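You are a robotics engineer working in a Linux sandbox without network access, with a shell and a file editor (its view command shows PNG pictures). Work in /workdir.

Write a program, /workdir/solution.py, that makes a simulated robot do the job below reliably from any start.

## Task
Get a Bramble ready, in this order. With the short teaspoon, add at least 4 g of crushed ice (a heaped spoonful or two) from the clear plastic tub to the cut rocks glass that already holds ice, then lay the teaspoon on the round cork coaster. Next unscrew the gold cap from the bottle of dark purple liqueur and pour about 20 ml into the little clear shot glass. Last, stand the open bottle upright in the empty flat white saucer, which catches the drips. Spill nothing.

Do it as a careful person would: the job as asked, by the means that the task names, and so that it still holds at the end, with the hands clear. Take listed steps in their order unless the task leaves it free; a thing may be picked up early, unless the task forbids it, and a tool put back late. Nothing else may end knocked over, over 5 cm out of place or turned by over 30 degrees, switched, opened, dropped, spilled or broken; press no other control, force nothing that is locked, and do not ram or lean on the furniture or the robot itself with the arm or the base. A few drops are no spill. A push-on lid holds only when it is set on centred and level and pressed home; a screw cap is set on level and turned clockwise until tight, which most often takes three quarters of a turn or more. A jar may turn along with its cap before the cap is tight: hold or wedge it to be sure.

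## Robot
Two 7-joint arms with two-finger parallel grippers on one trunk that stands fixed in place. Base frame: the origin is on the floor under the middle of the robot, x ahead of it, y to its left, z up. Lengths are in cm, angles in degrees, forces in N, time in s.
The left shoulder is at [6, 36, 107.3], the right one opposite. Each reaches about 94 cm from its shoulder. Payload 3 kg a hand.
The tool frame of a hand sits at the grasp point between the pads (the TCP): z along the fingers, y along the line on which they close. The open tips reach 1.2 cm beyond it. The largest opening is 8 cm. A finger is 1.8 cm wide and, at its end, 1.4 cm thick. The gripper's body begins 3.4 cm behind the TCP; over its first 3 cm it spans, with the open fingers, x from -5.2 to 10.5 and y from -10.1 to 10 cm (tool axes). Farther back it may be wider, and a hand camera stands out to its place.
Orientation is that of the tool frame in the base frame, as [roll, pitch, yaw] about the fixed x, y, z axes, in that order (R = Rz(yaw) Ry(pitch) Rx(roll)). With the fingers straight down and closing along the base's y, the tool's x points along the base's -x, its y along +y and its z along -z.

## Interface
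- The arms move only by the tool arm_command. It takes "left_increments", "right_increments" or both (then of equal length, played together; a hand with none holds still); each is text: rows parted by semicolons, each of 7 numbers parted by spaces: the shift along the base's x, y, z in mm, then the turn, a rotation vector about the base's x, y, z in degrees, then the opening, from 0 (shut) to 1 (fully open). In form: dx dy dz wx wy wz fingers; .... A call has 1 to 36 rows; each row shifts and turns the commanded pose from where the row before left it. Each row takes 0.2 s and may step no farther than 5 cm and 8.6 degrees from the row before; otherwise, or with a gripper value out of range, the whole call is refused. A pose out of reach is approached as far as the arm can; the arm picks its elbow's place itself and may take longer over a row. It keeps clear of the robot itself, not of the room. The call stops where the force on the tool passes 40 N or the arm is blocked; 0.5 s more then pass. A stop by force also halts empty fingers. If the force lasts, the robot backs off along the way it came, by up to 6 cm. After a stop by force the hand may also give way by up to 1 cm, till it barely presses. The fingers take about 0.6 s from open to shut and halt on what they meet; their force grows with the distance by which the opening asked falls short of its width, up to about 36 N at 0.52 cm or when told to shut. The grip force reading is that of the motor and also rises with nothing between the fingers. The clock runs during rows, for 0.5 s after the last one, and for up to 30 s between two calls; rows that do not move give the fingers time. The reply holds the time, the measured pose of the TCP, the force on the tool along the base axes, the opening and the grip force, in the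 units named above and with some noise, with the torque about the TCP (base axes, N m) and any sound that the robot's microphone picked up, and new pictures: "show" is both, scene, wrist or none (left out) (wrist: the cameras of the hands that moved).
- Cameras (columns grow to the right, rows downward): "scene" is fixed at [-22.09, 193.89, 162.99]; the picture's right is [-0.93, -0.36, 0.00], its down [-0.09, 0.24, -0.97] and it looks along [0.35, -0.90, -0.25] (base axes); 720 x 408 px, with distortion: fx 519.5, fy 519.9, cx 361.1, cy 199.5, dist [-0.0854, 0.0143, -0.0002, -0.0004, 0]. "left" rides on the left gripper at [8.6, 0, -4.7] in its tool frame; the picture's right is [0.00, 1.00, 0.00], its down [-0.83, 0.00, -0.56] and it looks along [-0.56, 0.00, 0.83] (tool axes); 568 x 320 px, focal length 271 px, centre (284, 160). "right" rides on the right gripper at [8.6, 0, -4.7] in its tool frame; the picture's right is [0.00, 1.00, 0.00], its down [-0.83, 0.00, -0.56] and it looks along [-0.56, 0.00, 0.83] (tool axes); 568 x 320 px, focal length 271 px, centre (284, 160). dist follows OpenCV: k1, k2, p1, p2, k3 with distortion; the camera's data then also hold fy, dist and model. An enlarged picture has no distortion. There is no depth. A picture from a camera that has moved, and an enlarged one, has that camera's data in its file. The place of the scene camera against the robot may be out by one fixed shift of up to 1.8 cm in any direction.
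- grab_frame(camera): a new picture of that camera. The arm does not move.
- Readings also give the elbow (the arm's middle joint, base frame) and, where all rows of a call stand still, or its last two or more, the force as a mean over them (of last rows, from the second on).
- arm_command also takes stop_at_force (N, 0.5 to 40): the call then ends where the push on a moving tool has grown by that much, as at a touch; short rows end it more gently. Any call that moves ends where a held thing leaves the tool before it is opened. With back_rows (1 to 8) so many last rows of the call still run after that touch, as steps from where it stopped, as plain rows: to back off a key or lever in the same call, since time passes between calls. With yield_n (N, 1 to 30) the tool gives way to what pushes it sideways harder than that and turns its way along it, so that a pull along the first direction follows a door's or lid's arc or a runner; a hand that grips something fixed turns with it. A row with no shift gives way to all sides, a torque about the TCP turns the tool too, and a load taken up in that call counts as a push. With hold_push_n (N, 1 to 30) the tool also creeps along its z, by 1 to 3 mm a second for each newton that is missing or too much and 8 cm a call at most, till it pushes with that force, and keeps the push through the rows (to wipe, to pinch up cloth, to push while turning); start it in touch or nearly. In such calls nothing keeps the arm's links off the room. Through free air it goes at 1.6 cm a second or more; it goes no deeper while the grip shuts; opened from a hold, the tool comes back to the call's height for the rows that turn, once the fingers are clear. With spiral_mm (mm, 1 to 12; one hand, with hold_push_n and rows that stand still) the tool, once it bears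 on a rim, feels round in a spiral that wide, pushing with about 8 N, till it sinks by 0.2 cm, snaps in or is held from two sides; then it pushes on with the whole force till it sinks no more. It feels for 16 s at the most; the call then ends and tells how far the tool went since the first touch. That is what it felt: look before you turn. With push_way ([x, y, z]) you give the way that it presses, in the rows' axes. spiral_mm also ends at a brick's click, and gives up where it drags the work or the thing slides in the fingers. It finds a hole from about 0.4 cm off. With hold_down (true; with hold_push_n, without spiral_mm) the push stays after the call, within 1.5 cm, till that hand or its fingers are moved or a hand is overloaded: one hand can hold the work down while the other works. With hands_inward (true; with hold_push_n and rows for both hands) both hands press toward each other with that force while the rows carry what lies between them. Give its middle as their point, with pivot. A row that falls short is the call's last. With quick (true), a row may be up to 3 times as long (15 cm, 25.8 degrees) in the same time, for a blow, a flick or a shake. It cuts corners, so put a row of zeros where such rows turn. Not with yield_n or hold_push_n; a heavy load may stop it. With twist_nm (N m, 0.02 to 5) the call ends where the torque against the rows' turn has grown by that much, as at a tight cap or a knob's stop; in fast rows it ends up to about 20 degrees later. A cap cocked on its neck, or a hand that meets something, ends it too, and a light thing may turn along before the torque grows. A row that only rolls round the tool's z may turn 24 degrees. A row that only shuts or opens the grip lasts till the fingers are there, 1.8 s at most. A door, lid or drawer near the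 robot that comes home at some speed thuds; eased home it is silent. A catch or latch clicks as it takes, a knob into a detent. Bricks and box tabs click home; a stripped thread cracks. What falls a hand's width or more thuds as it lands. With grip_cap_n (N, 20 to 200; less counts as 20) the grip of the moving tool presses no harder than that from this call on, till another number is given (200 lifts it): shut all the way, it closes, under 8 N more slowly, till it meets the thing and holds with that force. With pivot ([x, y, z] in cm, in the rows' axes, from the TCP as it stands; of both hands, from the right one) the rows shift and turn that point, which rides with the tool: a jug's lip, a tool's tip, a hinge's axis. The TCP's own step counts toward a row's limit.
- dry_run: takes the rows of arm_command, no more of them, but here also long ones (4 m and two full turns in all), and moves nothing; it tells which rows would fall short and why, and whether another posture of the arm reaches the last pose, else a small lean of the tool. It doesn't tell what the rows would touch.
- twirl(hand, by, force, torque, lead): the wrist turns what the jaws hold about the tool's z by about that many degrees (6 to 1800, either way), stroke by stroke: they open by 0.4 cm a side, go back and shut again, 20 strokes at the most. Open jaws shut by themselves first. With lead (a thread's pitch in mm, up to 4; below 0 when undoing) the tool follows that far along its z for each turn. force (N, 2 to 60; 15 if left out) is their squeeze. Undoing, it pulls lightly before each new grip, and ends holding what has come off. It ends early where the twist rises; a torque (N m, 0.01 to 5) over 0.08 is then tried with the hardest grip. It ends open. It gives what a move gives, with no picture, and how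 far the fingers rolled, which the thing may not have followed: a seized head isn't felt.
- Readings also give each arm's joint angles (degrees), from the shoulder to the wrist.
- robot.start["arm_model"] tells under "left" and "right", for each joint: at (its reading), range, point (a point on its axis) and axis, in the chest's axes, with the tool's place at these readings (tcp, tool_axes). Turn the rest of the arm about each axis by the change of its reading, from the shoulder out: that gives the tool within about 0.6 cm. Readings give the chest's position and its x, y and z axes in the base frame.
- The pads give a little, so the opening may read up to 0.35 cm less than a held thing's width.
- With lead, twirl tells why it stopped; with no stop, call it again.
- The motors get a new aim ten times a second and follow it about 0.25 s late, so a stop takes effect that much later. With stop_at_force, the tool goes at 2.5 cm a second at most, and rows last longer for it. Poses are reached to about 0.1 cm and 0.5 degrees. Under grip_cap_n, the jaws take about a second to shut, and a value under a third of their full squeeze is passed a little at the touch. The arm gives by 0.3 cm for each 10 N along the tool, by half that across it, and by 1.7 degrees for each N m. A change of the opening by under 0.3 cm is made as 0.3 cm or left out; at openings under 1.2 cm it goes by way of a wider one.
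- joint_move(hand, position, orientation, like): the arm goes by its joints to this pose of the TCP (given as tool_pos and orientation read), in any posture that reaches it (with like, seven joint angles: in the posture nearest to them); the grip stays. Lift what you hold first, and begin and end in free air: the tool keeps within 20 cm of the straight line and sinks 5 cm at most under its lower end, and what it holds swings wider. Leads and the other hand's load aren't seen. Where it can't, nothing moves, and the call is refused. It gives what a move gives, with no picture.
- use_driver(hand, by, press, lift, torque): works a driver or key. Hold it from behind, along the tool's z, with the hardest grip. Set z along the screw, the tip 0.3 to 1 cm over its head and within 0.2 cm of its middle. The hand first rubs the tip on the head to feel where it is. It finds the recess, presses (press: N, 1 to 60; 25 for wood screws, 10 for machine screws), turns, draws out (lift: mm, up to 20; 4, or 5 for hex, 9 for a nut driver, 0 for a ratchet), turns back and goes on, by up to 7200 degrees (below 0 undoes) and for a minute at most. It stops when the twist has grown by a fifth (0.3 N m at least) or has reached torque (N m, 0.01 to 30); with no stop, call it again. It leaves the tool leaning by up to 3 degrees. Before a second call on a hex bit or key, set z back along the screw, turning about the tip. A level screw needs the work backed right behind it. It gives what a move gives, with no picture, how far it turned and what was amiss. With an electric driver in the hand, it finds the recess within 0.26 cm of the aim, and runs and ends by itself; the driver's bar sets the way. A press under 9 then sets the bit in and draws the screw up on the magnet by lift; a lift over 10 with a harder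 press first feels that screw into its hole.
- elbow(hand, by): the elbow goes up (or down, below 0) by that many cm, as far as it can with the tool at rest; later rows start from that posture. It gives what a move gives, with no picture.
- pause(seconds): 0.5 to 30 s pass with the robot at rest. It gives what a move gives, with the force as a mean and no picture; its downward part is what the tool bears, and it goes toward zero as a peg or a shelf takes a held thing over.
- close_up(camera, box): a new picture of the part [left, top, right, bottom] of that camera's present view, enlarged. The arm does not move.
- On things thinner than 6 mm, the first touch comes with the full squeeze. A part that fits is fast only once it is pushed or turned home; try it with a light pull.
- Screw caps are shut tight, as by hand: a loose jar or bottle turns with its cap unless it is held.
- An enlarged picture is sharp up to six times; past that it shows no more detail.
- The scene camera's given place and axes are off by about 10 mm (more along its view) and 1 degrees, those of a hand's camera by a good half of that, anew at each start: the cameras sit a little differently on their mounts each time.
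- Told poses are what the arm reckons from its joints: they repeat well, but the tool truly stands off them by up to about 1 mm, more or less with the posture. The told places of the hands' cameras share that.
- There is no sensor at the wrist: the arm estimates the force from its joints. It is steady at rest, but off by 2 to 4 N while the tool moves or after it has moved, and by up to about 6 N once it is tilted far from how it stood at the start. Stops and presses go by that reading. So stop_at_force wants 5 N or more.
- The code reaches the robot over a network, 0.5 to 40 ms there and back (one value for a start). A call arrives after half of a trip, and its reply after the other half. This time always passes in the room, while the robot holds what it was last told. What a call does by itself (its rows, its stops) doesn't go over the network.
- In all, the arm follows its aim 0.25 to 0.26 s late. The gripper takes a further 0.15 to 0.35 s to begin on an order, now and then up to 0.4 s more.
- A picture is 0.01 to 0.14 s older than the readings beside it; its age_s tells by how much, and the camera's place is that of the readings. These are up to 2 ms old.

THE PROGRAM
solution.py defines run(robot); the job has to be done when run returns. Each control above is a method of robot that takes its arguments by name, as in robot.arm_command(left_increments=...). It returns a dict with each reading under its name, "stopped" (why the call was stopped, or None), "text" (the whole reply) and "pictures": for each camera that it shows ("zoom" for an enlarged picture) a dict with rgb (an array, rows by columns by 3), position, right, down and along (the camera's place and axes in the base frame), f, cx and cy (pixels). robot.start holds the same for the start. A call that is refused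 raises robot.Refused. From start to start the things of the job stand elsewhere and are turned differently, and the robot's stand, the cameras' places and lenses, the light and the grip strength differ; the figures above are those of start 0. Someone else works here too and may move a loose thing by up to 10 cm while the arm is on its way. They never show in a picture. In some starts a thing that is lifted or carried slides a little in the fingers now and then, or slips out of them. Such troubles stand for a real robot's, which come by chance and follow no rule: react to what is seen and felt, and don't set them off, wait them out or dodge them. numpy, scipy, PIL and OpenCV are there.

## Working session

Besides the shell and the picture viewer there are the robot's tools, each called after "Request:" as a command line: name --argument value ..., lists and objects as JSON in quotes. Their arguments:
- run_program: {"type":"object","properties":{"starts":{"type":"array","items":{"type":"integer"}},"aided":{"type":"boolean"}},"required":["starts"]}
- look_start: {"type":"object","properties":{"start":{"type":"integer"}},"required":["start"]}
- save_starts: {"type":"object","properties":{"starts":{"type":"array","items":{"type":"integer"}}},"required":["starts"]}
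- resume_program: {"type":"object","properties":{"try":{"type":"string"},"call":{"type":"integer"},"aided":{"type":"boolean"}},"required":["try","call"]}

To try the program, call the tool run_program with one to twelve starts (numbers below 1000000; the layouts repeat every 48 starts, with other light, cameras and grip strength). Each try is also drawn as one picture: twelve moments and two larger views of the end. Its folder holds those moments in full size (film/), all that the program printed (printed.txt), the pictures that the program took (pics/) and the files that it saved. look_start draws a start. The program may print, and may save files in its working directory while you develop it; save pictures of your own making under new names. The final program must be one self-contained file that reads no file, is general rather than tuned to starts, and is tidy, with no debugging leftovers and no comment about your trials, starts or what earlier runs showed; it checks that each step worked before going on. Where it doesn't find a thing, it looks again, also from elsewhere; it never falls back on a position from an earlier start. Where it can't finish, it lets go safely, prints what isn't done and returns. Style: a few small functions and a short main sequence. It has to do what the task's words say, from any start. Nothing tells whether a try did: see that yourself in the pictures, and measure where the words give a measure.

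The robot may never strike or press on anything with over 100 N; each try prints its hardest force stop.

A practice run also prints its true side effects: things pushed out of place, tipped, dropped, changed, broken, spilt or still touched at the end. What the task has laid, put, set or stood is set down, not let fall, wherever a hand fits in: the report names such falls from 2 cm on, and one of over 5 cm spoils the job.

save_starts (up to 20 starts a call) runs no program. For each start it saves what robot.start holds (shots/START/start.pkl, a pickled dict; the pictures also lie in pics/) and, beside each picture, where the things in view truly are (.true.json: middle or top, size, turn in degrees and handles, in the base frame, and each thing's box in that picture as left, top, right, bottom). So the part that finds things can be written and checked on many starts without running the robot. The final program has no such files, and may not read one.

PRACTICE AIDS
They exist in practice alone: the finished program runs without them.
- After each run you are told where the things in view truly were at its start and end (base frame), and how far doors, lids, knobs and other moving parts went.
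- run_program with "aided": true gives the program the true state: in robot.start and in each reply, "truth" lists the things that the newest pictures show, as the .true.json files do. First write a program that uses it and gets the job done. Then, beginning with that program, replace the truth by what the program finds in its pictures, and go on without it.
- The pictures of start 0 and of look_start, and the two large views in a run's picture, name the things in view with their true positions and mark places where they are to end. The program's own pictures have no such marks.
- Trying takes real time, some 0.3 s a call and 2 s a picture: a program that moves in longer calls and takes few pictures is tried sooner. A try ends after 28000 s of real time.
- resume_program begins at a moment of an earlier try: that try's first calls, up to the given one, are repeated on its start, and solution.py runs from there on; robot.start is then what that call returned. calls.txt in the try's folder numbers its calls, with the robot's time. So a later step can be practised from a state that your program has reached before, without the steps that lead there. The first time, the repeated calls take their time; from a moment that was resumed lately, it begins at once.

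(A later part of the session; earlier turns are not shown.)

```bash
cd /workdir; cat dev/p1_motion.py
```

```text
"""Get a Bramble ready: spoon ice into the rocks glass, then pour a shot of liqueur.

Lengths are in cm and angles in degrees, in the base frame. A pose is (position, axes),
a path is a list of poses, and a thing's place on the counter is (x, y, yaw).
"""
from contextlib import suppress
from itertools import product

import cv2
import numpy as np
from scipy.optimize import least_squares
from scipy.spatial.distance import cdist
from scipy.spatial.transform import Rotation

COUNTER = 90.0
TRAVEL_HEIGHT = 33.0
LEAST_BEND = 20.0
UP = np.array([0.0, 0.0, 1.0])
RANDOM = np.random.default_rng(0)

# Half length, half width, corner radius and height of each thing.
SHAPES = {
    "tub": (8.9, 6.3, 2.3, 8.6),
    "rocks glass": (4.1, 4.1, 4.1, 9.6),
    "teaspoon": (7.0, 1.45, 1.45, 1.4),
    "coaster": (5.0, 5.0, 5.0, 0.6),
    "bottle": (3.0, 3.0, 3.0, 22.6),
    "shot glass": (2.5, 2.5, 2.5, 6.0),
    "saucer": (6.8, 6.8, 6.8, 1.8),
    "cap": (1.55, 1.55, 1.55, 2.0),
}

# The hand camera's place and its right, down and along axes, in the tool frame.
CAMERA_PLACE = np.array([8.6, 0.0, -4.7])
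CAMERA_AXES = np.array([[0.0, 1.0, 0.0], [-0.827, 0.0, -0.562], [-0.562, 0.0, 0.827]])

# Balls (x, y, z, radius) in the tool frame that cover the gripper's body, camera and wrist.
HAND_BALLS = np.array(
    [(x, y, -4.5, 1.0) for x in (-0.9, 0.9) for y in np.linspace(-9.2, 9.2, 9)]
    + [(0, y, -7.6, 3.2 - abs(y) / 12) for y in np.linspace(-7.8, 7.8, 7)]
    + [(-3.6, 0, -5.6, 2.0), (8.4, 0, -5.6, 2.1), (5, 0, -7.5, 1.2), (5, 5, -13, 2.8)]
    + [(0, 0, z, 5.2) for z in (-13, -17, -21, -25)])

# Balls that cover the forearm: the share of the way from wrist to elbow, the offset along the wrist's axis, the radius.
FOREARM = np.array([(0, -8, 5.5), (0.25, -7, 4.5), (0, 0, 6), (0.25, 0, 7), (0.5, 0, 7.5), (0.75, 0, 7), (1, 0, 7)])
BARE_ARM = len(FOREARM) + len(HAND_BALLS)

# Balls that cover what is carried, about the middle of its foot.
LOAD_BALLS = {
    "teaspoon": np.array([(5.6, 0, 1.2, 1.3), (3.7, 0, 1.2, 1.3)] + [(x, 0, 1.1 + x / 8, 0.5) for x in range(-7, 3)]),
    "bottle": np.array([(0, 0, z, 3.0) for z in (3, 5.5, 8, 10.5, 12.5)] + [(0, 0, z, 1.45) for z in (17, 19, 21)]
                       + [(2.2 * np.cos(a), 2.2 * np.sin(a), 0.8, 0.9) for a in np.arange(8) * np.pi / 4]),
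    "cap": np.array([(0, 0, 1.0, 1.6)]),
}

# Elbow-up postures from which the inverse kinematics sets out, one for each way of the wrist.
POSTURES = np.array([(0, 10, 0, 100, j5, 70, j7) for j5 in (-100, 0, 100) for j7 in (-150, -45, 60)], float)


class Setback(Exception):
    """A step did not go as it should."""


class NoWay(Setback):
    """None of the paths in question is clear."""


# ---------------------------------------------------------------- geometry

def spin(axis, angle):
    return Rotation.from_rotvec(np.multiply.outer(angle, np.asarray(axis, float)), degrees=True).as_matrix()


def toward(heading):
    return np.array([np.cos(np.radians(heading)), np.sin(np.radians(heading)), 0.0])


def bearing(vector):
    return np.degrees(np.arctan2(vector[1], vector[0]))


def swing(a, b):
    """The smaller angle between two headings."""
    return abs((a - b + 180) % 360 - 180)


def over(place, height=0.0):
    return np.array([place[0], place[1], COUNTER + height])


def apart(a, b):
    return np.hypot(a[0] - b[0], a[1] - b[1])


def raised(pose, by):
    return pose[0] + by * UP, pose[1]


def placed(balls, position, axes):
    """Balls given in a frame's own axes, for one or many poses of that frame."""
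    centres = position[..., None, :] + balls[:, :3] @ np.swapaxes(axes, -1, -2)
    return np.concatenate([centres, np.broadcast_to(balls[:, 3:], (*centres.shape[:-1], 1))], -1)


def tool_axes(heading, lean):
    """The camera's side faces the heading; the fingers swing that way from straight down by lean."""
    return spin(UP, heading) @ spin((0, 1, 0), -lean) @ np.diag([1.0, -1.0, -1.0])


def view_pose(point, distance, heading, down):
    """The camera looks along the heading and down at the point, which shows clear of the fingers."""
    axes = tool_axes(heading + 180, down - 63)
    sight = np.cos(np.radians(down)) * toward(heading) - np.sin(np.radians(down)) * UP
    return point - distance * sight - axes @ CAMERA_PLACE, axes


def gaps(balls, blocks):
    """The distance from each ball to the nearest block. The tub and the rocks glass count by their walls only."""
    least = np.full(balls.shape[:-1], 99.0)
    for name, (x, y, yaw), (length, width, corner, height) in blocks:
        local = np.abs((balls[..., :2] - (x, y)) @ spin(UP, yaw)[:2, :2]) - (length - corner, width - corner)
        side = np.linalg.norm(np.maximum(local, 0), axis=-1) + np.minimum(local.max(-1), 0) - corner
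        top = balls[..., 2] - COUNTER - height
        if name in ("tub", "rocks glass"):
            side = np.maximum(side, -side - 0.8 + 0.1 * np.minimum(top, 0))
        gap = np.hypot(np.maximum(side, 0), np.maximum(top, 0)) + np.minimum(np.maximum(side, top), 0)
        least = np.minimum(least, gap - balls[..., 3])
    return least


# ---------------------------------------------------------------- the arms

class Linkage:
    """Kinematics of one arm, for many postures at once."""

    def __init__(self, start, name):
        model, chest = start["arm_model"][name], np.array(start["chest axes"])
        self.zero = np.array(model["at"])
        self.low, self.high = np.array(model["range"]).T
        self.low[3] = LEAST_BEND
        self.points = np.array(model["point"]) @ chest + start["chest position"]
        self.axes = np.array(model["axis"]) @ chest
        self.tcp = np.array(model["tcp"]) @ chest + start["chest position"]
        self.tool = Rotation.from_matrix((np.array(model["tool_axes"]) @ chest).T).as_matrix()

    def forward(self, q):
        """The tool's position and axes, the joints' points, and the Jacobian (30 cm weigh as a radian)."""
        turn, shift, points, axes = np.tile(np.eye(3), (len(q), 1, 1)), np.zeros((len(q), 3)), [], []
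        for j in range(7):
            points.append(turn @ self.points[j] + shift)
            axes.append(turn @ self.axes[j])
            turn = turn @ spin(self.axes[j], q[:, j] - self.zero[j])
            shift = points[j] - turn @ self.points[j]
        tcp, points, axes = turn @ self.tcp + shift, np.stack(points, 1), np.stack(axes, 1)
        jacobian = np.concatenate([np.cross(axes, tcp[:, None] - points) / 30, axes], 2).transpose(0, 2, 1)
        return tcp, turn @ self.tool, points, jacobian

    def solve(self, q, position, axes, rounds, power):
        """The postures near q that reach the poses, and whether they do.

        The elbow gives way to keep the joints from their limits: only near them if the power is high.
        """
        for left in range(rounds, -1, -1):
            tcp, tool, _, jacobian = self.forward(q)
            twist = Rotation.from_matrix(axes @ tool.transpose(0, 2, 1)).as_rotvec()
            error = np.concatenate([(position - tcp) / 30, twist], 1)[..., None]
            if left == 0:
                return q, np.linalg.norm(error[..., 0], axis=1) < 0.01
            drift = -0.3 * (left > 2) * ((2 * q - self.low - self.high) / (self.high - self.low))[..., None] ** power
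            back = jacobian.transpose(0, 2, 1)
            damped = jacobian @ back + 0.002 * np.eye(6)
            step = (drift + back @ np.linalg.solve(damped, error - jacobian @ drift))[..., 0]
            step /= np.maximum(1, np.abs(step).max(1, keepdims=True) / 0.4)
            q = np.clip(q + np.degrees(step), self.low, self.high)


class Arm:
    """One arm with its gripper and camera."""

    def __init__(self, bar, name):
        self.bar, self.name = bar, name
        self.linkage = Linkage(bar.robot.start, name)
        self.shoulder = self.linkage.points[0]
        self.opening = 1.0
        self.held, self.hold = None, None
        self.camera_error = np.zeros(6)

    def read(self, what):
        return np.array(self.bar.reading[f"{self.name}_{what}"], float)

    @property
    def other(self):
        return next(arm for arm in self.bar.arms if arm is not self)

    @property
    def pose(self):
        return self.read("tool_pos"), Rotation.from_euler("xyz", self.read("orientation"), degrees=True).as_matrix()

    @property
    def load_pose(self):
        position, axes = self.pose
        return position + axes @ self.hold[0], axes @ self.hold[1]

    @property
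    def load_place(self):
        position, axes = self.load_pose
        return position[0], position[1], bearing(axes[:, 0])

    @property
    def lost_load(self):
        return self.held is not None and self.read("width") < (5.3 if self.held == "bottle" else 0.07)

    def check_grip(self):
        if self.lost_load:
            raise Setback(f"the {self.held} has slipped out")

    def forget_load(self):
        """Record that the load has left the hand, and is on the counter below it."""
        self.bar.places[self.held], self.held = self.load_place, None

    def note_load(self, name, position, axes):
        """Record that the hand holds this thing, which has this pose now."""
        tcp, tool = self.pose
        self.held, self.hold = name, (tool.T @ (position - tcp), tool.T @ axes)
        self.bar.places.pop(name, None)

    def carrying(self, position, axes, point=(0, 0, 0)):
        """The tool's pose that gives the load these axes and brings a point of it to the position."""
        tool = axes @ self.hold[1].T
        return position - axes @ point - tool @ self.hold[0], tool

    def aloft(self, pose):
        """A pose at travelling height over this one, drawn in if it is far from the shoulder."""
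        position, axes = pose
        wrist = position - 20 * axes[:, 2]
        inward = max(0.0, apart(wrist, self.shoulder) - 64) * toward(bearing(self.shoulder - wrist))
        return over(position + inward, max(TRAVEL_HEIGHT, position[2] - COUNTER)), axes

    def riding(self):
        """Balls in the tool frame that cover the hand, the fingers and the load, in that order."""
        half = self.read("width") / 2
        fingers = [(0, side * (half + r - 0.3), z, r) for side in (-1, 1) for z, r in ((0.2, 1.0), (-2.0, 1.4))]
        load = placed(LOAD_BALLS[self.held], *self.hold) if self.held else np.zeros((0, 4))
        return np.concatenate([HAND_BALLS, fingers, load])

    def balls(self, q=None):
        """Balls that cover the forearm and all that rides on it, in these postures or the present one."""
        tcp, tool, points, jacobian = self.linkage.forward(self.read("joint angles")[None] if q is None else q)
        wrist, elbow = points[:, 5], points[:, 3]
        centres = wrist[:, None] + FOREARM[:, :2] @ np.stack([elbow - wrist, jacobian[:, 3:, 5]], 1)
        forearm = np.dstack([centres, np.broadcast_to(FOREARM[:, 2], centres.shape[:2])])
        return np.concatenate([forearm, placed(self.riding(), tcp, tool)], 1)

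    def strain(self, q, blocks, others):
        """How near postures come to a collision, a joint's limit or a singularity; inf if too near."""
        balls = self.balls(q)
        body = balls[:, :BARE_ARM]
        room = np.minimum(gaps(balls, blocks).min(1), (body[..., 2] - body[..., 3]).min(1) - COUNTER)
        elbowroom = (cdist(balls[..., :3].reshape(-1, 3), others[:, :3]) - others[:, 3]).min(1).reshape(len(q), -1)
        play = np.minimum(q - self.linkage.low, self.linkage.high - q).min(1)
        jacobian = self.linkage.forward(q)[3]
        agility = np.sqrt(np.abs(np.linalg.eigvalsh(jacobian @ jacobian.transpose(0, 2, 1))[:, 0]))
        ease = np.stack([room / 2.5, (elbowroom - balls[..., 3]).min(1) / 8, play / 30, agility / 0.3])
        return np.where(ease.min(0) > 0.12, (np.log(np.clip(ease, 0.1, 1)) ** 2).sum(0) + (q[:, 2] / 80) ** 4, np.inf)

    def least_strain(self, poses, skip):
        """The strain of the easiest posture for each of the poses."""
        positions, axes = (np.repeat([pose[part] for pose in poses], len(POSTURES), axis=0) for part in (0, 1))
        q, reached = self.linkage.solve(np.tile(POSTURES, (len(poses), 1)), positions, axes, 22, power=3)
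        strains = np.where(reached, self.strain(q, self.bar.blocks(skip), self.other.balls()[0]), np.inf)
        return strains.reshape(len(poses), -1).min(1)

    def rehearse(self, positions, axes, cost, jump, blocks, others):
        """Follow paths in thought: the cheapest one's index and its postures, or None if all fail."""
        here = self.read("joint angles")
        seeds = np.vstack([here, POSTURES]) if jump else here[None]
        index, q = np.repeat(np.arange(len(cost)), len(seeds)), np.tile(seeds, (len(cost), 1))
        cost = cost[index]
        if jump:
            q, reached = self.linkage.solve(q, positions[index, 0], axes[index, 0], 22, power=3)
            cost = cost + np.where(reached, np.abs(q - here).sum(1) / 1500 + (q[:, 2] / 150) ** 2, np.inf)
            for share in np.linspace(1, 0.125, 8):
                cost = cost + (0.5 if share == 1 else 0.05) * self.strain(here + share * (q - here), blocks, others)
        trail = q[:, None]
        for k in range(1, positions.shape[1]):
            shift = positions[:, k] - positions[:, k - 1]
            twist = Rotation.from_matrix(axes[:, k] @ axes[:, k - 1].transpose(0, 2, 1)).as_rotvec()
            steps = int(max(np.linalg.norm(shift, axis=1).max() / 4, np.linalg.norm(twist, axis=1).max() / 0.3)) + 1
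            for share in np.arange(1, steps + 1) / steps:
                clear = np.isfinite(cost)
                index, q, cost, trail = index[clear], q[clear], cost[clear], trail[clear]
                if not len(q):
                    return None
                turned = Rotation.from_rotvec(share * twist[index]).as_matrix() @ axes[index, k - 1]
                q, reached = self.linkage.solve(q, positions[index, k - 1] + share * shift[index], turned, 5, power=7)
                cost = cost + np.where(reached, self.strain(q, blocks, others), np.inf) * 2 / steps / positions.shape[1]
            trail = np.concatenate([trail, q[:, None]], 1)
        best = np.argmin(cost)
        return (index[best], trail[best]) if np.isfinite(cost[best]) else None

    def plan(self, paths, dislike=0.0, skip=(), jump=True, others=None):
        """Choose an easy, clear path of little dislike: its index and the postures along it, or None.

        With jump the arm goes by its joints to a pose above the path, else in a straight line.
        """
        if not paths:
            return None
        blocks, others = self.bar.blocks(skip), self.other.balls()[0] if others is None else others
        paths = [[self.aloft(path[0]) if jump else self.pose] + path for path in paths]
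        positions, axes = (np.array([[pose[part] for pose in path] for path in paths]) for part in (0, 1))
        room = gaps(placed(self.riding(), positions[:, 1:], axes[:, 1:]), blocks).min((1, 2))
        dislike = np.where(room > 0.3, dislike + np.maximum(0, 1 - room / 2.5) ** 2, np.inf)
        dislike += self.bar.variety * RANDOM.random(len(room))
        order, batch = np.argsort(dislike)[:np.isfinite(dislike).sum()], 50 if jump else 400
        for first in range(0, len(order), batch):
            some = order[first:first + batch]
            found = self.rehearse(positions[some], axes[some], dislike[some], jump, blocks, others)
            if found:
                return some[found[0]], found[1]
        return None

    def act(self, control, **arguments):
        """Use one of the robot's controls; returns why it stopped early, if it did."""
        self.bar.reading = getattr(self.bar.robot, control)(**arguments)
        return self.bar.reading["stopped"]

    def increments(self, rows):
        text = "; ".join(" ".join(f"{value:.3f}" for value in (*row, self.opening)) for row in rows)
        return {f"{self.name}_increments": text}

    def legs(self, path, start=None):
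        """The shift (mm) and turn that lead to each pose of the path in turn, from the start or the present pose."""
        return [np.r_[10 * (to[0] - at[0]), Rotation.from_matrix(to[1] @ at[1].T).as_rotvec(degrees=True)]
                for at, to in zip([start or self.pose] + path, path)]

    def can_follow(self, path):
        count = 36 // len(path)
        with suppress(self.bar.robot.Refused):
            reply = self.bar.robot.dry_run(**self.increments(np.repeat(self.legs(path), count, axis=0) / count))
            return "row " not in str(reply.get(f"{self.name} hand would fall short"))
        return False

    def play(self, rows, **stops):
        for first in range(0, len(rows), 36):
            if self.act("arm_command", **self.increments(rows[first:first + 36]), **stops):
                return self.bar.reading["stopped"]
        return None

    def follow(self, path, pace=4.0, **stops):
        """Go through the poses in straight lines, by pace cm a row at the most."""
        rows, (position, axes) = [], path[-1]
        for leg in self.legs(path):
            count = int(max(np.linalg.norm(leg[:3]) / 10 / pace, np.linalg.norm(leg[3:]) / min(8, 2 + 2 * pace))) + 1
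            rows += [leg / count] * count
        stopped = self.play(rows, **stops)
        if stopped or np.linalg.norm(self.pose[0] - position) > 0.8 or np.trace(axes @ self.pose[1].T) < 2.997:
            raise Setback(f"the {self.name} arm did not get there: {stopped or 'it fell short'}")

    def grip(self, opening):
        self.opening = opening
        self.play([np.zeros(6)])

    def rise(self):
        """Lift the tool toward travelling height, as far as it goes."""
        if self.pose[0][2] < COUNTER + TRAVEL_HEIGHT - 3:
            paths = [[raised(self.pose, lift), self.aloft(self.pose)] for lift in (12, 6, 1)]
            plan = next(self.straight_way(paths), None)
            with suppress(Setback):
                self.follow(paths[plan[0]] if plan else next(filter(self.can_follow, paths), paths[-1]))
            self.check_grip()

    def swing_over(self, pose, posture):
        """Go by the joints to a pose aloft, in stages if it is too wide a swing; returns whether the arm got there."""
        for count in (1, 3):
            stages = np.linspace(self.read("joint angles"), posture, count + 1)[1:]
            poses = [*zip(*self.linkage.forward(stages)[:2])][:-1] + [pose]
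            with suppress(self.bar.robot.Refused):
                for stage, (position, axes) in zip(stages, map(self.aloft, poses)):
                    self.act("joint_move", hand=self.name, position=position.tolist(), like=stage.tolist(),
                             orientation=Rotation.from_matrix(axes).as_euler("xyz", degrees=True).tolist())
                    self.check_grip()
                return True
        return False

    def reach(self, paths, dislike=0.0, skip=(), others=None):
        """Swing over to the first pose of the easiest clear path, and return that path's index."""
        self.rise()
        dislike = np.zeros(len(paths)) + dislike
        while plan := self.plan(paths, dislike, skip, True, others):
            index, trail = plan
            if self.swing_over(paths[index][0], trail[0]) and self.can_follow(paths[index]):
                self.follow(paths[index][:1])
                return index
            dislike[index] = np.inf
        raise NoWay(f"the {self.name} arm has no clear way")

    def straight_way(self, paths, dislike=0.0, skip=()):
        """The clear paths that the arm can follow from where it is, as plans, the easiest first."""
        dislike = np.zeros(len(paths)) + dislike
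        while plan := self.plan(paths, dislike, skip, jump=False):
            if self.can_follow(paths[plan[0]]):
                yield plan
            dislike[plan[0]] = np.inf

    def glide(self, paths, dislike=0.0, skip=(), pace=1.7):
        """Carry a load gently through the first two poses of the easiest clear path; return its index."""
        for index, _ in self.straight_way(paths, dislike, skip):
            self.follow(paths[index][:2], pace)
            return index
        raise NoWay(f"the {self.name} arm has no clear way")

    def park(self):
        """Wait high up on the arm's own side."""
        headings = np.sign(self.shoulder[1]) * np.array([35, 55, 15])
        paths = [[(over(self.shoulder + 42 * toward(way), 42), tool_axes(way + 180, 0))] for way in headings]
        self.reach(paths, [0, 0.3, 0.6])


class Bar:
    """The robot, and what it knows of the counter."""

    def __init__(self, robot):
        self.robot, self.reading = robot, robot.start
        self.arms = [Arm(self, "left"), Arm(self, "right")]
        self.places, self.variety = {}, 0.0
        self.edge, self.clutter = None, []
        self.ice_sites, self.spoonfuls, self.depth_poured = [], 0.0, 0.0

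    def blocks(self, skip=()):
        return self.clutter + [(name, place, SHAPES[name]) for name, place in self.places.items() if name not in skip]

    def arm_for(self, name, point):
        """The arm that holds the thing, else the one nearer to the point."""
        return min(self.arms, key=lambda arm: (arm.held != name, apart(arm.shoulder, point)))

    def spot(self, along, depth):
        """The point so far to the right along the counter's front edge, and so far in from it."""
        return over(self.edge) + along * toward(self.edge[2] - 90) + depth * toward(self.edge[2])

    def along_and_depth(self, point):
        return [(over(point) - over(self.edge)) @ toward(self.edge[2] + turn) for turn in (-90, 0)]

    def fence(self, left, right):
        """Keep out of the bar tools at the back of the counter and whatever stands beyond these ends."""
        walls = [(0, 31 + 200, 1.0), (0, 34 + 200, 10.0), (0, 37 + 200, 19.0), (0, 52 + 200, 60.0),
                 (left - 200, 200, 7.0),
                 (right + 200, 200, 2.5), (right + 203, 200, 7.0), (right + 200, 22 + 200, 16.0)]
        self.clutter = [("clutter", (*self.spot(along, depth)[:2], self.edge[2]), (200, 200, 0, height))
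                        for along, depth, height in walls]

    def free_spots(self, near, radius, margin):
        """Points on the open counter near a point, with this much room all round."""
        along, _ = self.along_and_depth(near)
        spots = np.array([self.spot(along + shift, depth)
                          for shift, depth in product(np.arange(-radius, radius, 3), np.arange(margin + 1, 30, 3))])
        solids = [("solid", place, shape) for _, place, shape in self.blocks()]
        room = gaps(np.column_stack([spots, np.zeros(len(spots))]), solids)
        return list(spots[room > margin])
```

```bash
cd /workdir; cat dev/p2_camera.py dev/p2b_vision.py dev/p2c_looks.py
```

```text
# ---------------------------------------------------------------- pictures

class Picture:
    """A picture from a hand's camera, and the way from points in the room to its pixels."""

    def __init__(self, arm, data):
        self.arm, (self.tcp, self.tool) = arm, arm.pose
        self.rgb, self.focal, self.middle = data["rgb"], data["f"], np.array([data["cx"], data["cy"]])
        self.told = np.array(data["position"]), np.array([data["right"], data["down"], data["along"]])
        self.in_front = np.vstack([placed(each.riding()[len(HAND_BALLS):], *each.pose) for each in (arm, arm.other)])

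    def camera(self, error=None):
        """The camera's place and axes, corrected for how it truly sits on its mount."""
        error = self.arm.camera_error if error is None else error
        return self.told[0] + self.tool @ error[:3], self.told[1] @ spin(self.tool @ error[3:], 1.0).T

    def pixels(self, points, error=None):
        position, axes = self.camera(error)
        seen = (points - position) @ axes.T
        return self.middle + self.focal * seen[..., :2] / np.maximum(seen[..., 2:], 0.1)

    def unhidden(self):
        """An image that is 0 where fingers or a load may hide the counter, and 1 elsewhere."""
        (position, axes), image = self.camera(), np.ones(self.rgb.shape[:2], np.float32)
        depths = (self.in_front[:, :3] - position) @ axes[2]
        for pixel, radius, depth in zip(self.pixels(self.in_front[:, :3]), self.in_front[:, 3], depths):
            if depth > radius:
                cv2.circle(image, pixel.astype(int).tolist(), int(1.1 * self.focal * radius / depth), 0, -1)
        return image

    def sample(self, points, image=None):
        """The colours at a grid of points; NaN outside the picture."""
        image = self.rgb.astype(np.float32) if image is None else image
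        return cv2.remap(image, np.float32(self.pixels(points)), None, cv2.INTER_LINEAR, borderValue=(np.nan,) * 3)


def snapshot(arm):
    return Picture(arm, arm.bar.robot.grab_frame(camera=arm.name)["pictures"][arm.name])


def close_up(arm, point, radius):
    """An enlarged picture of a ball about the point, or None if the point is out of view."""
    lens = arm.bar.robot.start["pictures"][arm.name]
    position, axes = arm.pose
    seen = CAMERA_AXES @ (axes.T @ (point - position) - CAMERA_PLACE)
    size, scale = np.array(lens["rgb"].shape[1::-1]), lens["f"] / max(seen[2], 0.1)
    middle, reach = (lens["cx"], lens["cy"]) + scale * seen[:2], scale * radius
    if (middle < 0).any() or (middle > size).any():
        return None
    box = [*np.maximum(middle - reach, 0), *np.minimum(middle + reach, size - 1)]
    return Picture(arm, arm.bar.robot.close_up(camera=arm.name, box=[int(side) for side in box])["pictures"]["zoom"])


def grid(centre, first, second, half_sizes, step):
    """Points on a plane, in rows along the first direction and columns along the second."""
    a, b = (np.arange(-round(half / step), round(half / step) + 1) * step for half in half_sizes)
    return centre + a[:, None, None] * first + b[None, :, None] * second


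def clear_sight(arm, pose, point, name, others=None):
    """Whether neither a thing nor the other arm hides the point from the camera at this pose of the tool."""
    line = np.column_stack([np.linspace(point, pose[0] + pose[1] @ CAMERA_PLACE, 20), np.linspace(2, 0.5, 20)])
    others = arm.other.balls()[0, :BARE_ARM] if others is None else others
    tall = [block for block in arm.bar.blocks([name]) if block[2][3] > 2]
    return gaps(line, tall).min() > 0 and (cdist(line[:, :3], others[:, :3]) - others[:, 3] - line[:, 3:]).min() > 0


def look_at(arm, point, name, distances, downs=(70, 50, 35, 25), avoid=None):
    """Bring the camera to where it has a free view of the point, and not along the heading to avoid."""
    views = [view for view in product(distances, range(0, 360, 30), downs)
             if clear_sight(arm, view_pose(point, *view), point, name)]
    dislike = [distance / 25 - down / 70 + (avoid is not None and swing(heading, avoid) < 50)
               for distance, heading, down in views]
    return views[arm.reach([[view_pose(point, *view)] for view in views], dislike)][1]


# ---------------------------------------------------------------- outlines

def ring(radius, height, count=24, half_angle=180):
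    return np.array([radius * toward(angle) + height * UP for angle in np.linspace(-half_angle, half_angle, count + 1)])


def bowl(length, width, count, half_angle=160):
    """An egg shape about the middle of the teaspoon's bowl."""
    return [(4.75 + length * x, width * y * (1 - 0.13 * x), 1.1) for x, y, _ in ring(1, 0, count, half_angle)]


def line(start, end, count):
    return np.linspace(start, end, count + 1)


def sides(start, end, count):
    """A straight line and its mirror image on the other side of the x axis."""
    return [line(start, end, count) * (1, side, 1) for side in (-1, 1)]


def tub_rim(length, width):
    corner = (6.6, 4, 0) + ring(width - 4, 8.6, 3, 35) @ spin(UP, -45)
    return (sides((-7, width, 8.6), (7, width, 8.6), 7)
            + [line((x, -4.4, 8.6), (x, 4.4, 8.6), 5) for x in (-length, length)]
            + [corner * (x, y, 1) for x in (-1, 1) for y in (-1, 1)])


def outline(edges, blank=(), inside=(), outside=()):
    """A thing's looks as strokes: lines that lie on edges, on none, on its own kind of surface, and beside that.

    The rows are each stroke's x, y and z, its direction, and its weights for edge and for surface.
    """
    return np.float32([(*(a + b) / 2, *(b - a) / 4, *weights)
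                       for lines, weights in ((edges, (1, 0)), (blank, (-1, 0)), (inside, (0, 1)), (outside, (0, -1)))
                       for points in map(np.array, lines) for a, b in zip(points, points[1:])]).T


# The corner of an open finger's dark pad in the tool frame, and the edges (y, z) that lie about it.
FINGERTIP = np.array([0.9, 4.96, 0.97])
FINGER_EDGES = ([((0, -0.1), (0.06, -1.45))] * 2
                + [((0.5, -0.2), (0.56, -1.45)), ((-0.75, 0), (0.4, 0)), ((-0.75, -1.55), (-0.1, -1.55))])

CLEARLY, FAINTLY = 0.5, 0.42

# The x axis of a round thing points to the camera.
ROUND = ("rocks glass", "coaster", "bottle", "neck", "cap", "shot glass", "saucer")
IN_HAND = ("finger", "empty bowl", "neck", "cap")
OUTLINES = {
    "finger": outline([line((0, *a), (0, *b), 5) for a, b in FINGER_EDGES],
                      inside=[line((0, 0.25, -0.2), (0, 0.3, -1.3), 5)],
                      outside=[line((0, -0.25, -0.2), (0, -0.2, -1.3), 5)]),
    "counter": outline([line((x, -75, z), (x, 30, z), 29) for x, z in ((0, 0), (31.3, 0.5))]),
    "lemon board": outline([line((-8, 0, z), (8, 0, z), 8) for z in (0, 2)]
                           + [line((x, -2, 2), (x, -12, 2), 5) for x in (-9, 9)],
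                           inside=[line((-7, y, 2), (7, y, 2), 5) for y in (-1, -8)],
                           outside=[line((-7, 3, 0), (7, 3, 0), 8)]),
    "tub": outline(tub_rim(8.9, 6.3) + tub_rim(8.2, 5.6),
                   inside=sides((-5, 2, 3), (5, 2, 3), 6), outside=[ring(15, 3, 12)]),
    "rocks glass": outline([ring(4.0, 9.6, 28)],
                           inside=[ring(2.2, 2, 10), ring(2.5, 5, 12)], outside=[ring(5.5, 0, 8, 100)]),
    "teaspoon": outline([bowl(2.25, 1.42, 18), *sides((-6.8, 0.33, 0.2), (2, 0.3, 1.3), 7)],
                        blank=sides((-14, 0.33, 0.2), (-8, 0.33, 0.2), 5) + sides((8, 0.33, 0.2), (13, 0.33, 0.2), 3),
                        inside=[bowl(2.1, 1.25, 22, 100), line((-6.8, 0, 0.2), (2.5, 0, 1.3), 10)],
                        outside=[*sides((-9, 1.2, 0), (1, 1.9, 1), 6), bowl(3.9, 3, 12, 125)] * 2
                        + sides((0.9, 0.9, 1.1), (2, 0.9, 1.1), 5)),
    "empty bowl": outline([bowl(2.23, 1.405, 30), *sides((-1, 0.27, 0.95), (2, 0.21, 1.3), 6)],
                          blank=[bowl(2.43, 1.6, 24, 150)], outside=[bowl(1.63, 0.91, 8)]),
    "coaster": outline([ring(5.0, 0.6, 28)], inside=[ring(3.8, 0.6, 10)], outside=[ring(6.5, 0.6, 10)]),
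    "bottle": outline([*sides((0.9, 2.86, 1), (0.9, 2.86, 12.5), 9), *sides((-0.5, 2.76, 14.2), (-0.26, 1.48, 16.8), 5),
                       ring(2.95, 0.4, 6, 70), ring(1.5, 20.4, 8, 70), ring(1.45, 22.6, 10)],
                      inside=[ring(1.5, 20.4, 4, 70), ring(1.5, 22, 4, 70)]),
    "neck": outline([ring(1.15, 22.3, 16), ring(1.55, 20.4, 20), *sides((0, 1.15, 17.5), (0, 1.15, 22), 5)],
                    inside=[ring(1.45, 20.35, 24, 110)], outside=[ring(1.15, 21.4, 6, 80), ring(1.15, 19.3, 6, 80)]),
    "cap": outline([ring(1.5, 2, 16), *sides((0, 1.55, 0.2), (0, 1.55, 1.8), 3)], inside=[ring(1.4, 1, 8, 70)]),
    "shot glass": outline([ring(2.35, 6.0), *sides((0, 1.95, 1.3), (0, 2.45, 5.8), 3)]),
    "saucer": outline([ring(6.7, 1.7, 28)], inside=[ring(5.5, 1.5, 10)], outside=[ring(8.2, 1.5, 10)]),
}


def tensor(image, blur):
    """The structure tensor: its two parts that tell an edge's direction, and its strength."""
    dy, dx = np.gradient(cv2.GaussianBlur(np.log(image + np.float32(25)), (0, 0), max(0.6, blur / 2)), axis=(0, 1))
    parts = np.dstack([(dx * dx - dy * dy).sum(2), 2 * (dx * dy).sum(2), (dx * dx + dy * dy).sum(2)])
    return cv2.GaussianBlur(parts, (0, 0), blur)


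def sparkle(rgb, _):
    """How much each pixel's surroundings glitter like crushed ice, from 0 to 1."""
    a, b, strength = cv2.split(cv2.GaussianBlur(tensor(rgb, 1.0), (0, 0), 2.5))
    return np.clip((strength - 1.3 * np.hypot(a, b)) / (strength + 0.012) * 1.6, 0, 1)


def steeliness(rgb, blur):
    strength = cv2.GaussianBlur(tensor(rgb, 0.8)[..., 2], (0, 0), blur)
    return strength / (strength + 0.008) * (1 - yellowness(rgb, blur))


def yellowness(rgb, _):
    red, green, blue = cv2.split(np.log(cv2.GaussianBlur(rgb, (0, 0), 1) + np.float32(25)))
    yellow = np.minimum(red, green + 0.2) - blue
    return np.clip((yellow - np.median(yellow)) / 0.25, 0, 1)


def whiteness(rgb, _):
    darkest = cv2.GaussianBlur(rgb, (0, 0), 1).min(2).astype(np.float32)
    return np.clip(darkest / 100 - 1.1, 0, 1)


def lightness(rgb, _):
    return np.clip(np.log(cv2.GaussianBlur(rgb, (0, 0), 1).mean(2, dtype=np.float32) + 25) - 4.3, 0, 1)


SURFACES = {"finger": lightness, "teaspoon": steeliness, "saucer": whiteness,
            **dict.fromkeys(("lemon board", "coaster", "bottle", "neck", "cap"), yellowness)}


def features(picture, name, blur):
    """Per pixel: the edge's doubled angle (about 1 long where it is clear), the thing's surface, and if it counts."""
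    edges, surface = tensor(picture.rgb, blur), SURFACES.get(name, sparkle)(picture.rgb, blur)
    layers = np.dstack([edges[..., :2] / (edges[..., 2:] + np.float32(0.003 / blur)), surface, np.ones_like(surface)])
    return layers if name in IN_HAND else layers * picture.unhidden()[..., None]


def agreement(picture, layers, strokes, positions, axes):
    """For each pose of the strokes: the sum of how well they fit the picture, and the weight of those in view."""
    eye, camera = picture.camera()
    lens = np.array([[picture.focal, 0, picture.middle[0]], [0, picture.focal, picture.middle[1]], [0, 0, 1]]) @ camera
    turned = np.float32(lens @ axes).reshape(-1, 3)
    origins = np.float32((positions - eye) @ lens.T).reshape(-1, 1)
    x, y, depth = (turned @ strokes[:3] + origins).reshape(len(axes), 3, -1).swapaxes(0, 1)
    dx, dy, dz = (turned @ strokes[3:6]).reshape(len(axes), 3, -1).swapaxes(0, 1)
    x, y = x / np.maximum(depth, 0.1), y / np.maximum(depth, 0.1)
    dx, dy = dx - x * dz, dy - y * dz
    a, b, surface, shown = cv2.split(cv2.remap(layers, x, y, cv2.INTER_LINEAR))
    aligned = (a * (dy * dy - dx * dx) - 2 * b * dx * dy) / (dx * dx + dy * dy + 1e-9)
    return aligned @ strokes[6] + surface @ strokes[7], shown @ np.maximum(strokes[6:], 0).sum(0)


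def match(pictures, name, pose_at, spans, steps, share=0.6):
    """The parameters within the spans at which a thing's outline fits the pictures best, and how well (0 to 1).

    At least this share of the outline should be in view. The first step is in cm.
    Each round searches a finer grid about the best of the round before.
    """
    best, strokes = np.zeros((1, len(spans))), OUTLINES[name]
    spans, steps = np.array(spans, float), np.array(steps, float)
    for keep in (30, 2, 1):
        offsets = np.stack(np.meshgrid(*[np.arange(-n, n + 1) for n in np.round(spans / steps)]), -1)
        tried = (best + offsets.reshape(-1, 1, len(steps)) * steps).reshape(-1, len(steps))
        total = np.zeros((2, len(tried)))
        for picture in pictures:
            positions, axes = pose_at(tried)
            to_eye = picture.camera()[0] - positions
            if name in ROUND:
                axes = axes @ spin(UP, bearing((to_eye[:, None] @ axes)[:, 0].T))
            blur = 0.5 * steps[0] * picture.focal / np.linalg.norm(to_eye, axis=1).mean()
            layers = features(picture, name, max(0.8, blur))
            for some in (slice(first, first + 2000) for first in range(0, len(tried), 2000)):
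                total[:, some] += agreement(picture, layers, strokes, positions[some], axes[some])
        score = total[0] / np.maximum(total[1], share * np.maximum(strokes[6:], 0).sum() * min(len(pictures), 3))
        best, spans, steps = tried[np.argsort(-score)[:keep]], 0.67 * steps * (spans > 0), steps / 3
    return best[0], score.max()


def locate(pictures, name, around, spans, turn=180, step=0.6, height=0.0, share=0.6):
    """The place of a thing within the spans along and across the yaw of a place, and how well it fits."""
    def pose_at(params):
        return over(around, height) + params[:, :2] @ spin(UP, around[2]).T[:2], spin(UP, around[2] + params[:, 2])

    lever = np.abs(OUTLINES[name][:2, OUTLINES[name][6] > 0]).max()
    turn = 0 if name in ROUND else min(turn, 90) if name == "tub" else turn
    best, score = match(pictures, name, pose_at, (*spans, turn), (step, step, 75 * step / lever), share)
    return (*pose_at(best[None])[0][0, :2], around[2] + best[2]), score


def shifted(pictures, name, position, axes, spans, step):
    """Where an outline expected at this pose truly is, within the spans along its axes, and how well it fits."""
    def pose_at(params):
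        return position + params @ axes.T, np.tile(axes, (len(params), 1, 1))

    shift, score = match(pictures, name, pose_at, spans, [step] * 3)
    return position + axes @ shift, score


def refit(holder, pictures, name, spine, spans):
    """Allow for a load that has slid along its spine and pivoted between the pads, within the spans."""
    def pose_at(params):
        tool = holder.pose[1] @ spin((0, 1, 0), params[:, 1])
        offsets = holder.hold[0] + params[:, :1] * (holder.hold[1] @ spine) + params[:, 2:] * (0, 1, 0)
        return holder.pose[0] + (tool @ offsets[..., None])[..., 0], tool @ holder.hold[1]

    near, far = (match(pictures, name, pose_at, (*limits, 0.2), (0.15, min(2, limits[1] / 8), 0.1))
                 for limits in ((0.3, 2), spans))
    best, score = far if far[1] > near[1] + 0.02 else near
    if score < 0.33:
        raise Setback(f"the {holder.held} does not sit well in the fingers")
    if score > FAINTLY:
        holder.note_load(holder.held, *(part[0] for part in pose_at(best[None])))


def calibrate(bar, pictures, landmarks):
    """Work out how the cameras sit on their mounts, so that all pictures agree on the fingertips and the landmarks."""
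    sightings = []
    for picture, side in product(pictures, (-1, 1)):
        tip = picture.tcp + picture.tool @ (FINGERTIP * (1, side, 1))
        found, _ = shifted([picture], "finger", tip, picture.tool * (1, side, 1), (0, 1.8, 1.8), 0.1)
        sightings.append((picture, -1, tip, picture.pixels(found)))
    for (index, (name, place, height)), picture in product(enumerate(landmarks), pictures):
        found, score = locate([picture], name, place, (2.5, 2.5), turn=0, step=0.5, height=height)
        level = height + OUTLINES[name][2, 0]
        if score > 0.5:
            sightings.append((picture, index, over(place, level), picture.pixels(over(found, level))))

    def misses(values):
        errors = dict(zip(bar.arms, values[:12].reshape(2, 6)))
        shifts = np.pad(values[12:].reshape(-1, 2), ((0, 1), (0, 1)))
        return np.concatenate([picture.pixels(point + shifts[index], errors[picture.arm]) - pixel
                               for picture, index, point, pixel in sightings] + [values[:12]])

    fitted = least_squares(misses, np.zeros(12 + 2 * len(landmarks)), loss="soft_l1", f_scale=0.6).x
    for arm, error in zip(bar.arms, fitted[:12].reshape(2, 6)):
        arm.camera_error = error


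# ---------------------------------------------------------------- finding things

UNSEEN = ("unseen", (0, 0, 0), (300, 300, 0, SHAPES["bottle"][3]))


def overview(arm, point, heading):
    """A picture of the counter about the point, from well above and along about this heading."""
    views = list(product((44, 54, 66), (0, -15, 15, -35, 35), (62, 50, 40)))
    arm.reach([[view_pose(point, distance, heading + turn, down)] for distance, turn, down in views],
              [distance / 25 + abs(turn) / 30 - down / 30 for distance, turn, down in views])
    return snapshot(arm)


def find_counter(bar):
    """Find the tub, and the counter's front edge before it; returns the pictures that show them."""
    pictures = [snapshot(arm) for arm in bar.arms]
    for heading, arm in product((0, -35, 35, None), bar.arms):
        tub, score = locate(pictures, "tub", (62, 0, 0), (30, 66), step=1.2)
        if score > FAINTLY:
            inward = min(tub[2] - 90, tub[2] + 90, key=lambda way: swing(way, bearing(tub)))
            guess = (*(over(tub) - 23 * toward(inward))[:2], inward)
            bar.edge, _ = locate(pictures, "counter", guess, (7, 0), turn=25, step=0.8)
            bar.places["tub"] = tub
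            return pictures
        if heading is None:
            raise Setback("the tub is not to be found")
        pictures = [pictures[-1], overview(arm, over(arm.shoulder / 2 + 62 * toward(heading)), heading)]


def survey(bar):
    """Look the counter over with both cameras, and note where everything stands."""
    bar.places, bar.clutter = {}, [UNSEEN]
    pictures = find_counter(bar)
    bar.fence(-200, 200)
    bar.clutter.append(UNSEEN)
    for arm, views in zip(bar.arms, (((20, -70), (8, 0), (5, 70)), ((35, 70), (50, 0), (66, -60)))):
        for along, turn in views:
            with suppress(Setback):
                pictures.append(overview(arm, bar.spot(along, 14), bar.edge[2] + turn))
        arm.park()

    def search(name):
        return locate(pictures, name, (*bar.spot(25, 17)[:2], bar.edge[2]), (17, 60), step=0.9)

    landmarks = [(name, search(name)[0], 0) for name in ("coaster", "saucer", "shot glass")]
    calibrate(bar, pictures, landmarks + [("tub", bar.places["tub"], 0), ("cap", search("bottle")[0], 20.6)])
    bar.edge, _ = locate(pictures, "counter", bar.edge, (3, 0), turn=5)
    found = {name: search(name) for name in ("rocks glass", "coaster", "bottle", "shot glass", "saucer")}
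    found["tub"] = locate(pictures, "tub", bar.places["tub"], (3, 3), turn=10)
    bar.places = {name: place for name, (place, _) in found.items()}
    bar.places["teaspoon"] = (*bar.spot(3, 7)[:2], 0)
    alongs = [bar.along_and_depth(place)[0] for place in bar.places.values()]
    board, score = locate(pictures, "lemon board", (*bar.spot(max(alongs) + 30, 13)[:2], bar.edge[2]), (6, 24), turn=5)
    bar.fence(min(alongs) - 25, bar.along_and_depth(board)[0] - 1 if score > CLEARLY else max(alongs) + 9)
    for name in [name for name, (_, score) in found.items() if score < CLEARLY] + ["teaspoon"]:
        find(bar, name)


def sight(picture, name, around=None):
    """Look for a thing about a place, or its last one, and note where it is; returns whether it was seen."""
    places, least = picture.arm.bar.places, {"teaspoon": 0.35, "tub": CLEARLY}.get(name, FAINTLY)
    around = around or places[name]
    place, score = locate([picture], name, around, (2, 1.5), turn=8)
    if score < 0.62:
        turn = 180 if name == "teaspoon" else 25
        rival, rival_score = locate([picture], name, around, (12, 12), turn, share=0.9)
        if rival_score > max(least + 0.07, score + 0.04 + 0.015 * apart(rival, around)):
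            place, score = rival, rival_score
    if score > least:
        places[name] = place
    return score > least or score > least - 0.11 and apart(place, places[name]) < 0.6


def find(bar, name, arm=None, looks=8):
    """The place of a thing: as this arm sees it, else from nearby, else from a sweep along the counter."""
    if arm and sight(snapshot(arm), name):
        return bar.places[name]
    last, heading = bar.places[name], None
    sweep = [(*bar.spot(bar.along_and_depth(last)[0] + shift, 14)[:2], last[2]) for shift in (0, -20, 20, -40, 40)]
    for guess, distances in [(last, (28, 38, 52, 66, 85)), *product([last, last, *sweep], [(42, 60, 85)])][:looks]:
        point = over(guess, SHAPES[name][3] / 2)
        for arm in sorted((arm for arm in bar.arms if not arm.held), key=lambda arm: apart(arm.shoulder, point)):
            with suppress(Setback):
                heading = look_at(arm, point, name, distances, avoid=heading)
                if sight(snapshot(arm), name, guess):
                    return bar.places[name]
                break
    raise Setback(f"the {name} is not to be found")


# ---------------------------------------------------------------- measuring

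BOWL = np.array([4.65, 0.0, 1.2])
GLASS_FLOOR = 1.35
DEPTHS = np.arange(-0.2, 3.9, 0.04)


def ice_sites(arm):
    """Points on the ice in the tub's own axes, with their heights from two pictures taken side by side."""
    look_at(arm, over(arm.bar.places["tub"], 4), "tub", distances=(26, 32), downs=(80, 70))
    tub = find(arm.bar, "tub", arm)
    pictures, (position, axes) = [close_up(arm, over(tub, 5), 11)], arm.pose
    arm.follow([(position + 5 * axes[:, 1], axes)])
    pictures.append(close_up(arm, over(tub, 5), 11))
    if None in pictures:
        raise Setback("the tub is out of view")
    heights, likeness = np.arange(1, 8, 0.2), []
    for height in heights:
        plane = grid(over(tub, height), toward(tub[2]), toward(tub[2] + 90), (8, 5.5), 0.1)
        a, b = (np.nan_to_num(picture.sample(plane).mean(2)) for picture in pictures)
        a, b = (image - cv2.GaussianBlur(image, (0, 0), 4) for image in (a, b))
        ab, aa, bb = cv2.split(cv2.GaussianBlur(np.dstack([a * b, a * a, b * b]), (0, 0), 7))
        likeness.append(ab / np.sqrt(aa * bb + 1))
    relief = heights[np.argmax(likeness, 0)]
    return [np.array([x, y, np.median(relief[70 + 10 * x:91 + 10 * x, 47 + 10 * y:64 + 10 * y])])
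            for x, y in product((-4, -3, -2, 0, 2, 3, 4), (-2, 0, 2))]


def spoonfuls(arm):
    """How much the teaspoon's bowl glitters; a heap of ice adds about 1."""
    picture, (position, axes) = snapshot(arm), arm.load_pose
    points = grid(position + axes @ BOWL, *axes.T[:2], (1.4, 0.8), 0.1)
    return np.nanmean(picture.sample(points, sparkle(picture.rgb, 0))) / 0.45


def wall_brightness(picture, glass):
    """The log brightness round the inside of the shot glass: rows from the bottom up, the near side in the middle."""
    around = ring(1, 0, 72) @ spin(UP, bearing(picture.camera()[0] - over(glass))).T
    wall = np.array([over(glass, GLASS_FLOOR + depth) + (1.6 + 0.13 * depth) * around for depth in DEPTHS])
    grey = cv2.GaussianBlur(picture.rgb.mean(2, dtype=np.float32), (0, 0), 1) + 10
    return np.log(np.nan_to_num(picture.sample(wall, grey) / np.median(grey), nan=1))


def liquid_depth(darkness):
    """The depth at which the dark liqueur's surface meets the wall, chiefly the near one; 0 if no liqueur shows."""
    aside = np.abs(np.linspace(-180, 180, darkness.shape[1]))
    steps = np.average(np.clip(darkness[:-8] - darkness[8:], -0.3, 0.3), 1, (aside <= 90) + 0.3 * (aside > 120))
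    top = np.convolve(steps, np.hanning(7), "same").argmax()
    return max(0.0, DEPTHS[top + 4]) if steps[top] > 0.09 and darkness[top, aside < 60].mean() > 0.2 else 0.0


def millilitres(depth):
    return np.pi * depth * (1.6 + 0.065 * depth) ** 2
```

```bash
cd /workdir; ls runs/063_start133; cat runs/063_start133/printed.txt; sed -n 150,270p runs/063_start133/calls.txt | cut -c1-170
```

```text
calls.txt
film
film.png
pics
printed.txt
solution.py
Setback: the bottle has slid in the fingers.
Setback: the cap does not come off.
Setback: the left arm did not get there: stopped in row 4 (left hand): the held thing left the tool; the commanded pose is now the measured one.
Setback: the shot glass is not to be found.
Setback: the shot glass is not to be found.
Setback: the shot glass is not to be found.
Setback: the right arm did not get there: stopped in row 18 (right hand): the held thing left the tool; the commanded pose is now the measured one.
Setback: the level in the shot glass does not rise.
Setback: the shot glass is not to be found.
Setback: the shot glass is not to be found.
Setback: the shot glass is not under the bottle.
Setback: the shot glass is not under the bottle.
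Not done: pouring the liqueur, standing the bottle in the saucer.
150 225.4 s arm_command
151 226.3 s arm_command
152 229.2 s arm_command
153 230.4 s arm_command
154 230.4 s grab_frame
155 231.5 s grab_frame
156 231.8 s dry_run
157 233.6 s arm_command
158 235.9 s joint_move
159 236.0 s dry_run
160 236.7 s arm_command
161 237.5 s joint_move
162 237.5 s dry_run
163 238.2 s arm_command
164 239.0 s arm_command
165 242.1 s joint_move
166 242.1 s dry_run
167 243.4 s arm_command
168 243.5 s grab_frame
169 244.7 s arm_command
170 244.7 s grab_frame
171 245.8 s arm_command
172 245.8 s grab_frame
173 248.7 s arm_command
174 250.6 s arm_command
175 252.6 s dry_run
176 258.1 s arm_command
177 261.0 s arm_command
178 262.2 s arm_command
179 264.7 s arm_command
180 265.5 s joint_move
181 265.5 s dry_run
182 266.3 s arm_command
183 266.3 s dry_run
184 267.8 s arm_command
185 272.3 s joint_move
186 272.3 s dry_run
187 273.8 s arm_command
188 274.6 s joint_move
189 274.6 s dry_run
190 275.4 s arm_command
191 276.2 s joint_move
192 276.2 s dry_run
193 276.9 s arm_command
194 277.8 s joint_move
195 277.8 s dry_run
196 278.5 s arm_command
197 279.2 s arm_command
198 282.9 s joint_move
199 282.9 s dry_run
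200 284.2 s arm_command
201 284.3 s grab_frame
202 285.5 s arm_command
203 285.5 s grab_frame
204 286.7 s arm_command
205 286.7 s grab_frame
206 289.5 s arm_command
207 291.1 s arm_command
208 292.8 s dry_run
209 294.1 s arm_command
210 295.9 s arm_command
211 299.4 s arm_command
212 300.2 s arm_command
213 301.3 s arm_command
214 304.6 s joint_move
215 304.6 s dry_run
216 305.3 s arm_command
217 305.4 s grab_frame
218 307.7 s arm_command
219 307.7 s grab_frame
220 309.7 s arm_command
221 313.8 s arm_command
222 347.7 s twirl
223 348.8 s arm_command
224 349.6 s arm_command
225 351.2 s arm_command
226 352.3 s arm_command
227 353.2 s arm_command
228 353.3 s dry_run
229 355.0 s arm_command
230 358.1 s joint_move
231 358.1 s dry_run
232 358.8 s arm_command
233 359.6 s joint_move
234 359.6 s dry_run
235 360.3 s arm_command
236 362.1 s dry_run
237 364.0 s arm_command
238 365.8 s arm_command
239 369.9 s arm_command
240 370.6 s arm_command
241 371.3 s arm_command
242 374.3 s joint_move
243 374.4 s dry_run
244 375.1 s arm_command
245 375.1 s grab_frame
246 377.5 s arm_command
247 377.5 s grab_frame
248 378.6 s arm_command
249 382.6 s arm_command
250 402.4 s twirl
251 403.6 s arm_command
252 404.3 s arm_command
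253 406.1 s arm_command
254 408.3 s arm_command
255 409.1 s dry_run
256 410.1 s arm_command
257 411.3 s arm_command
258 411.3 s dry_run
259 412.6 s arm_command
260 415.5 s joint_move
261 415.5 s dry_run
262 416.2 s arm_command
263 419.7 s joint_move
264 419.7 s dry_run
265 421.1 s arm_command
266 421.1 s grab_frame
267 421.5 s dry_run
268 423.0 s arm_command
269 425.8 s joint_move
270 425.8 s dry_run
```

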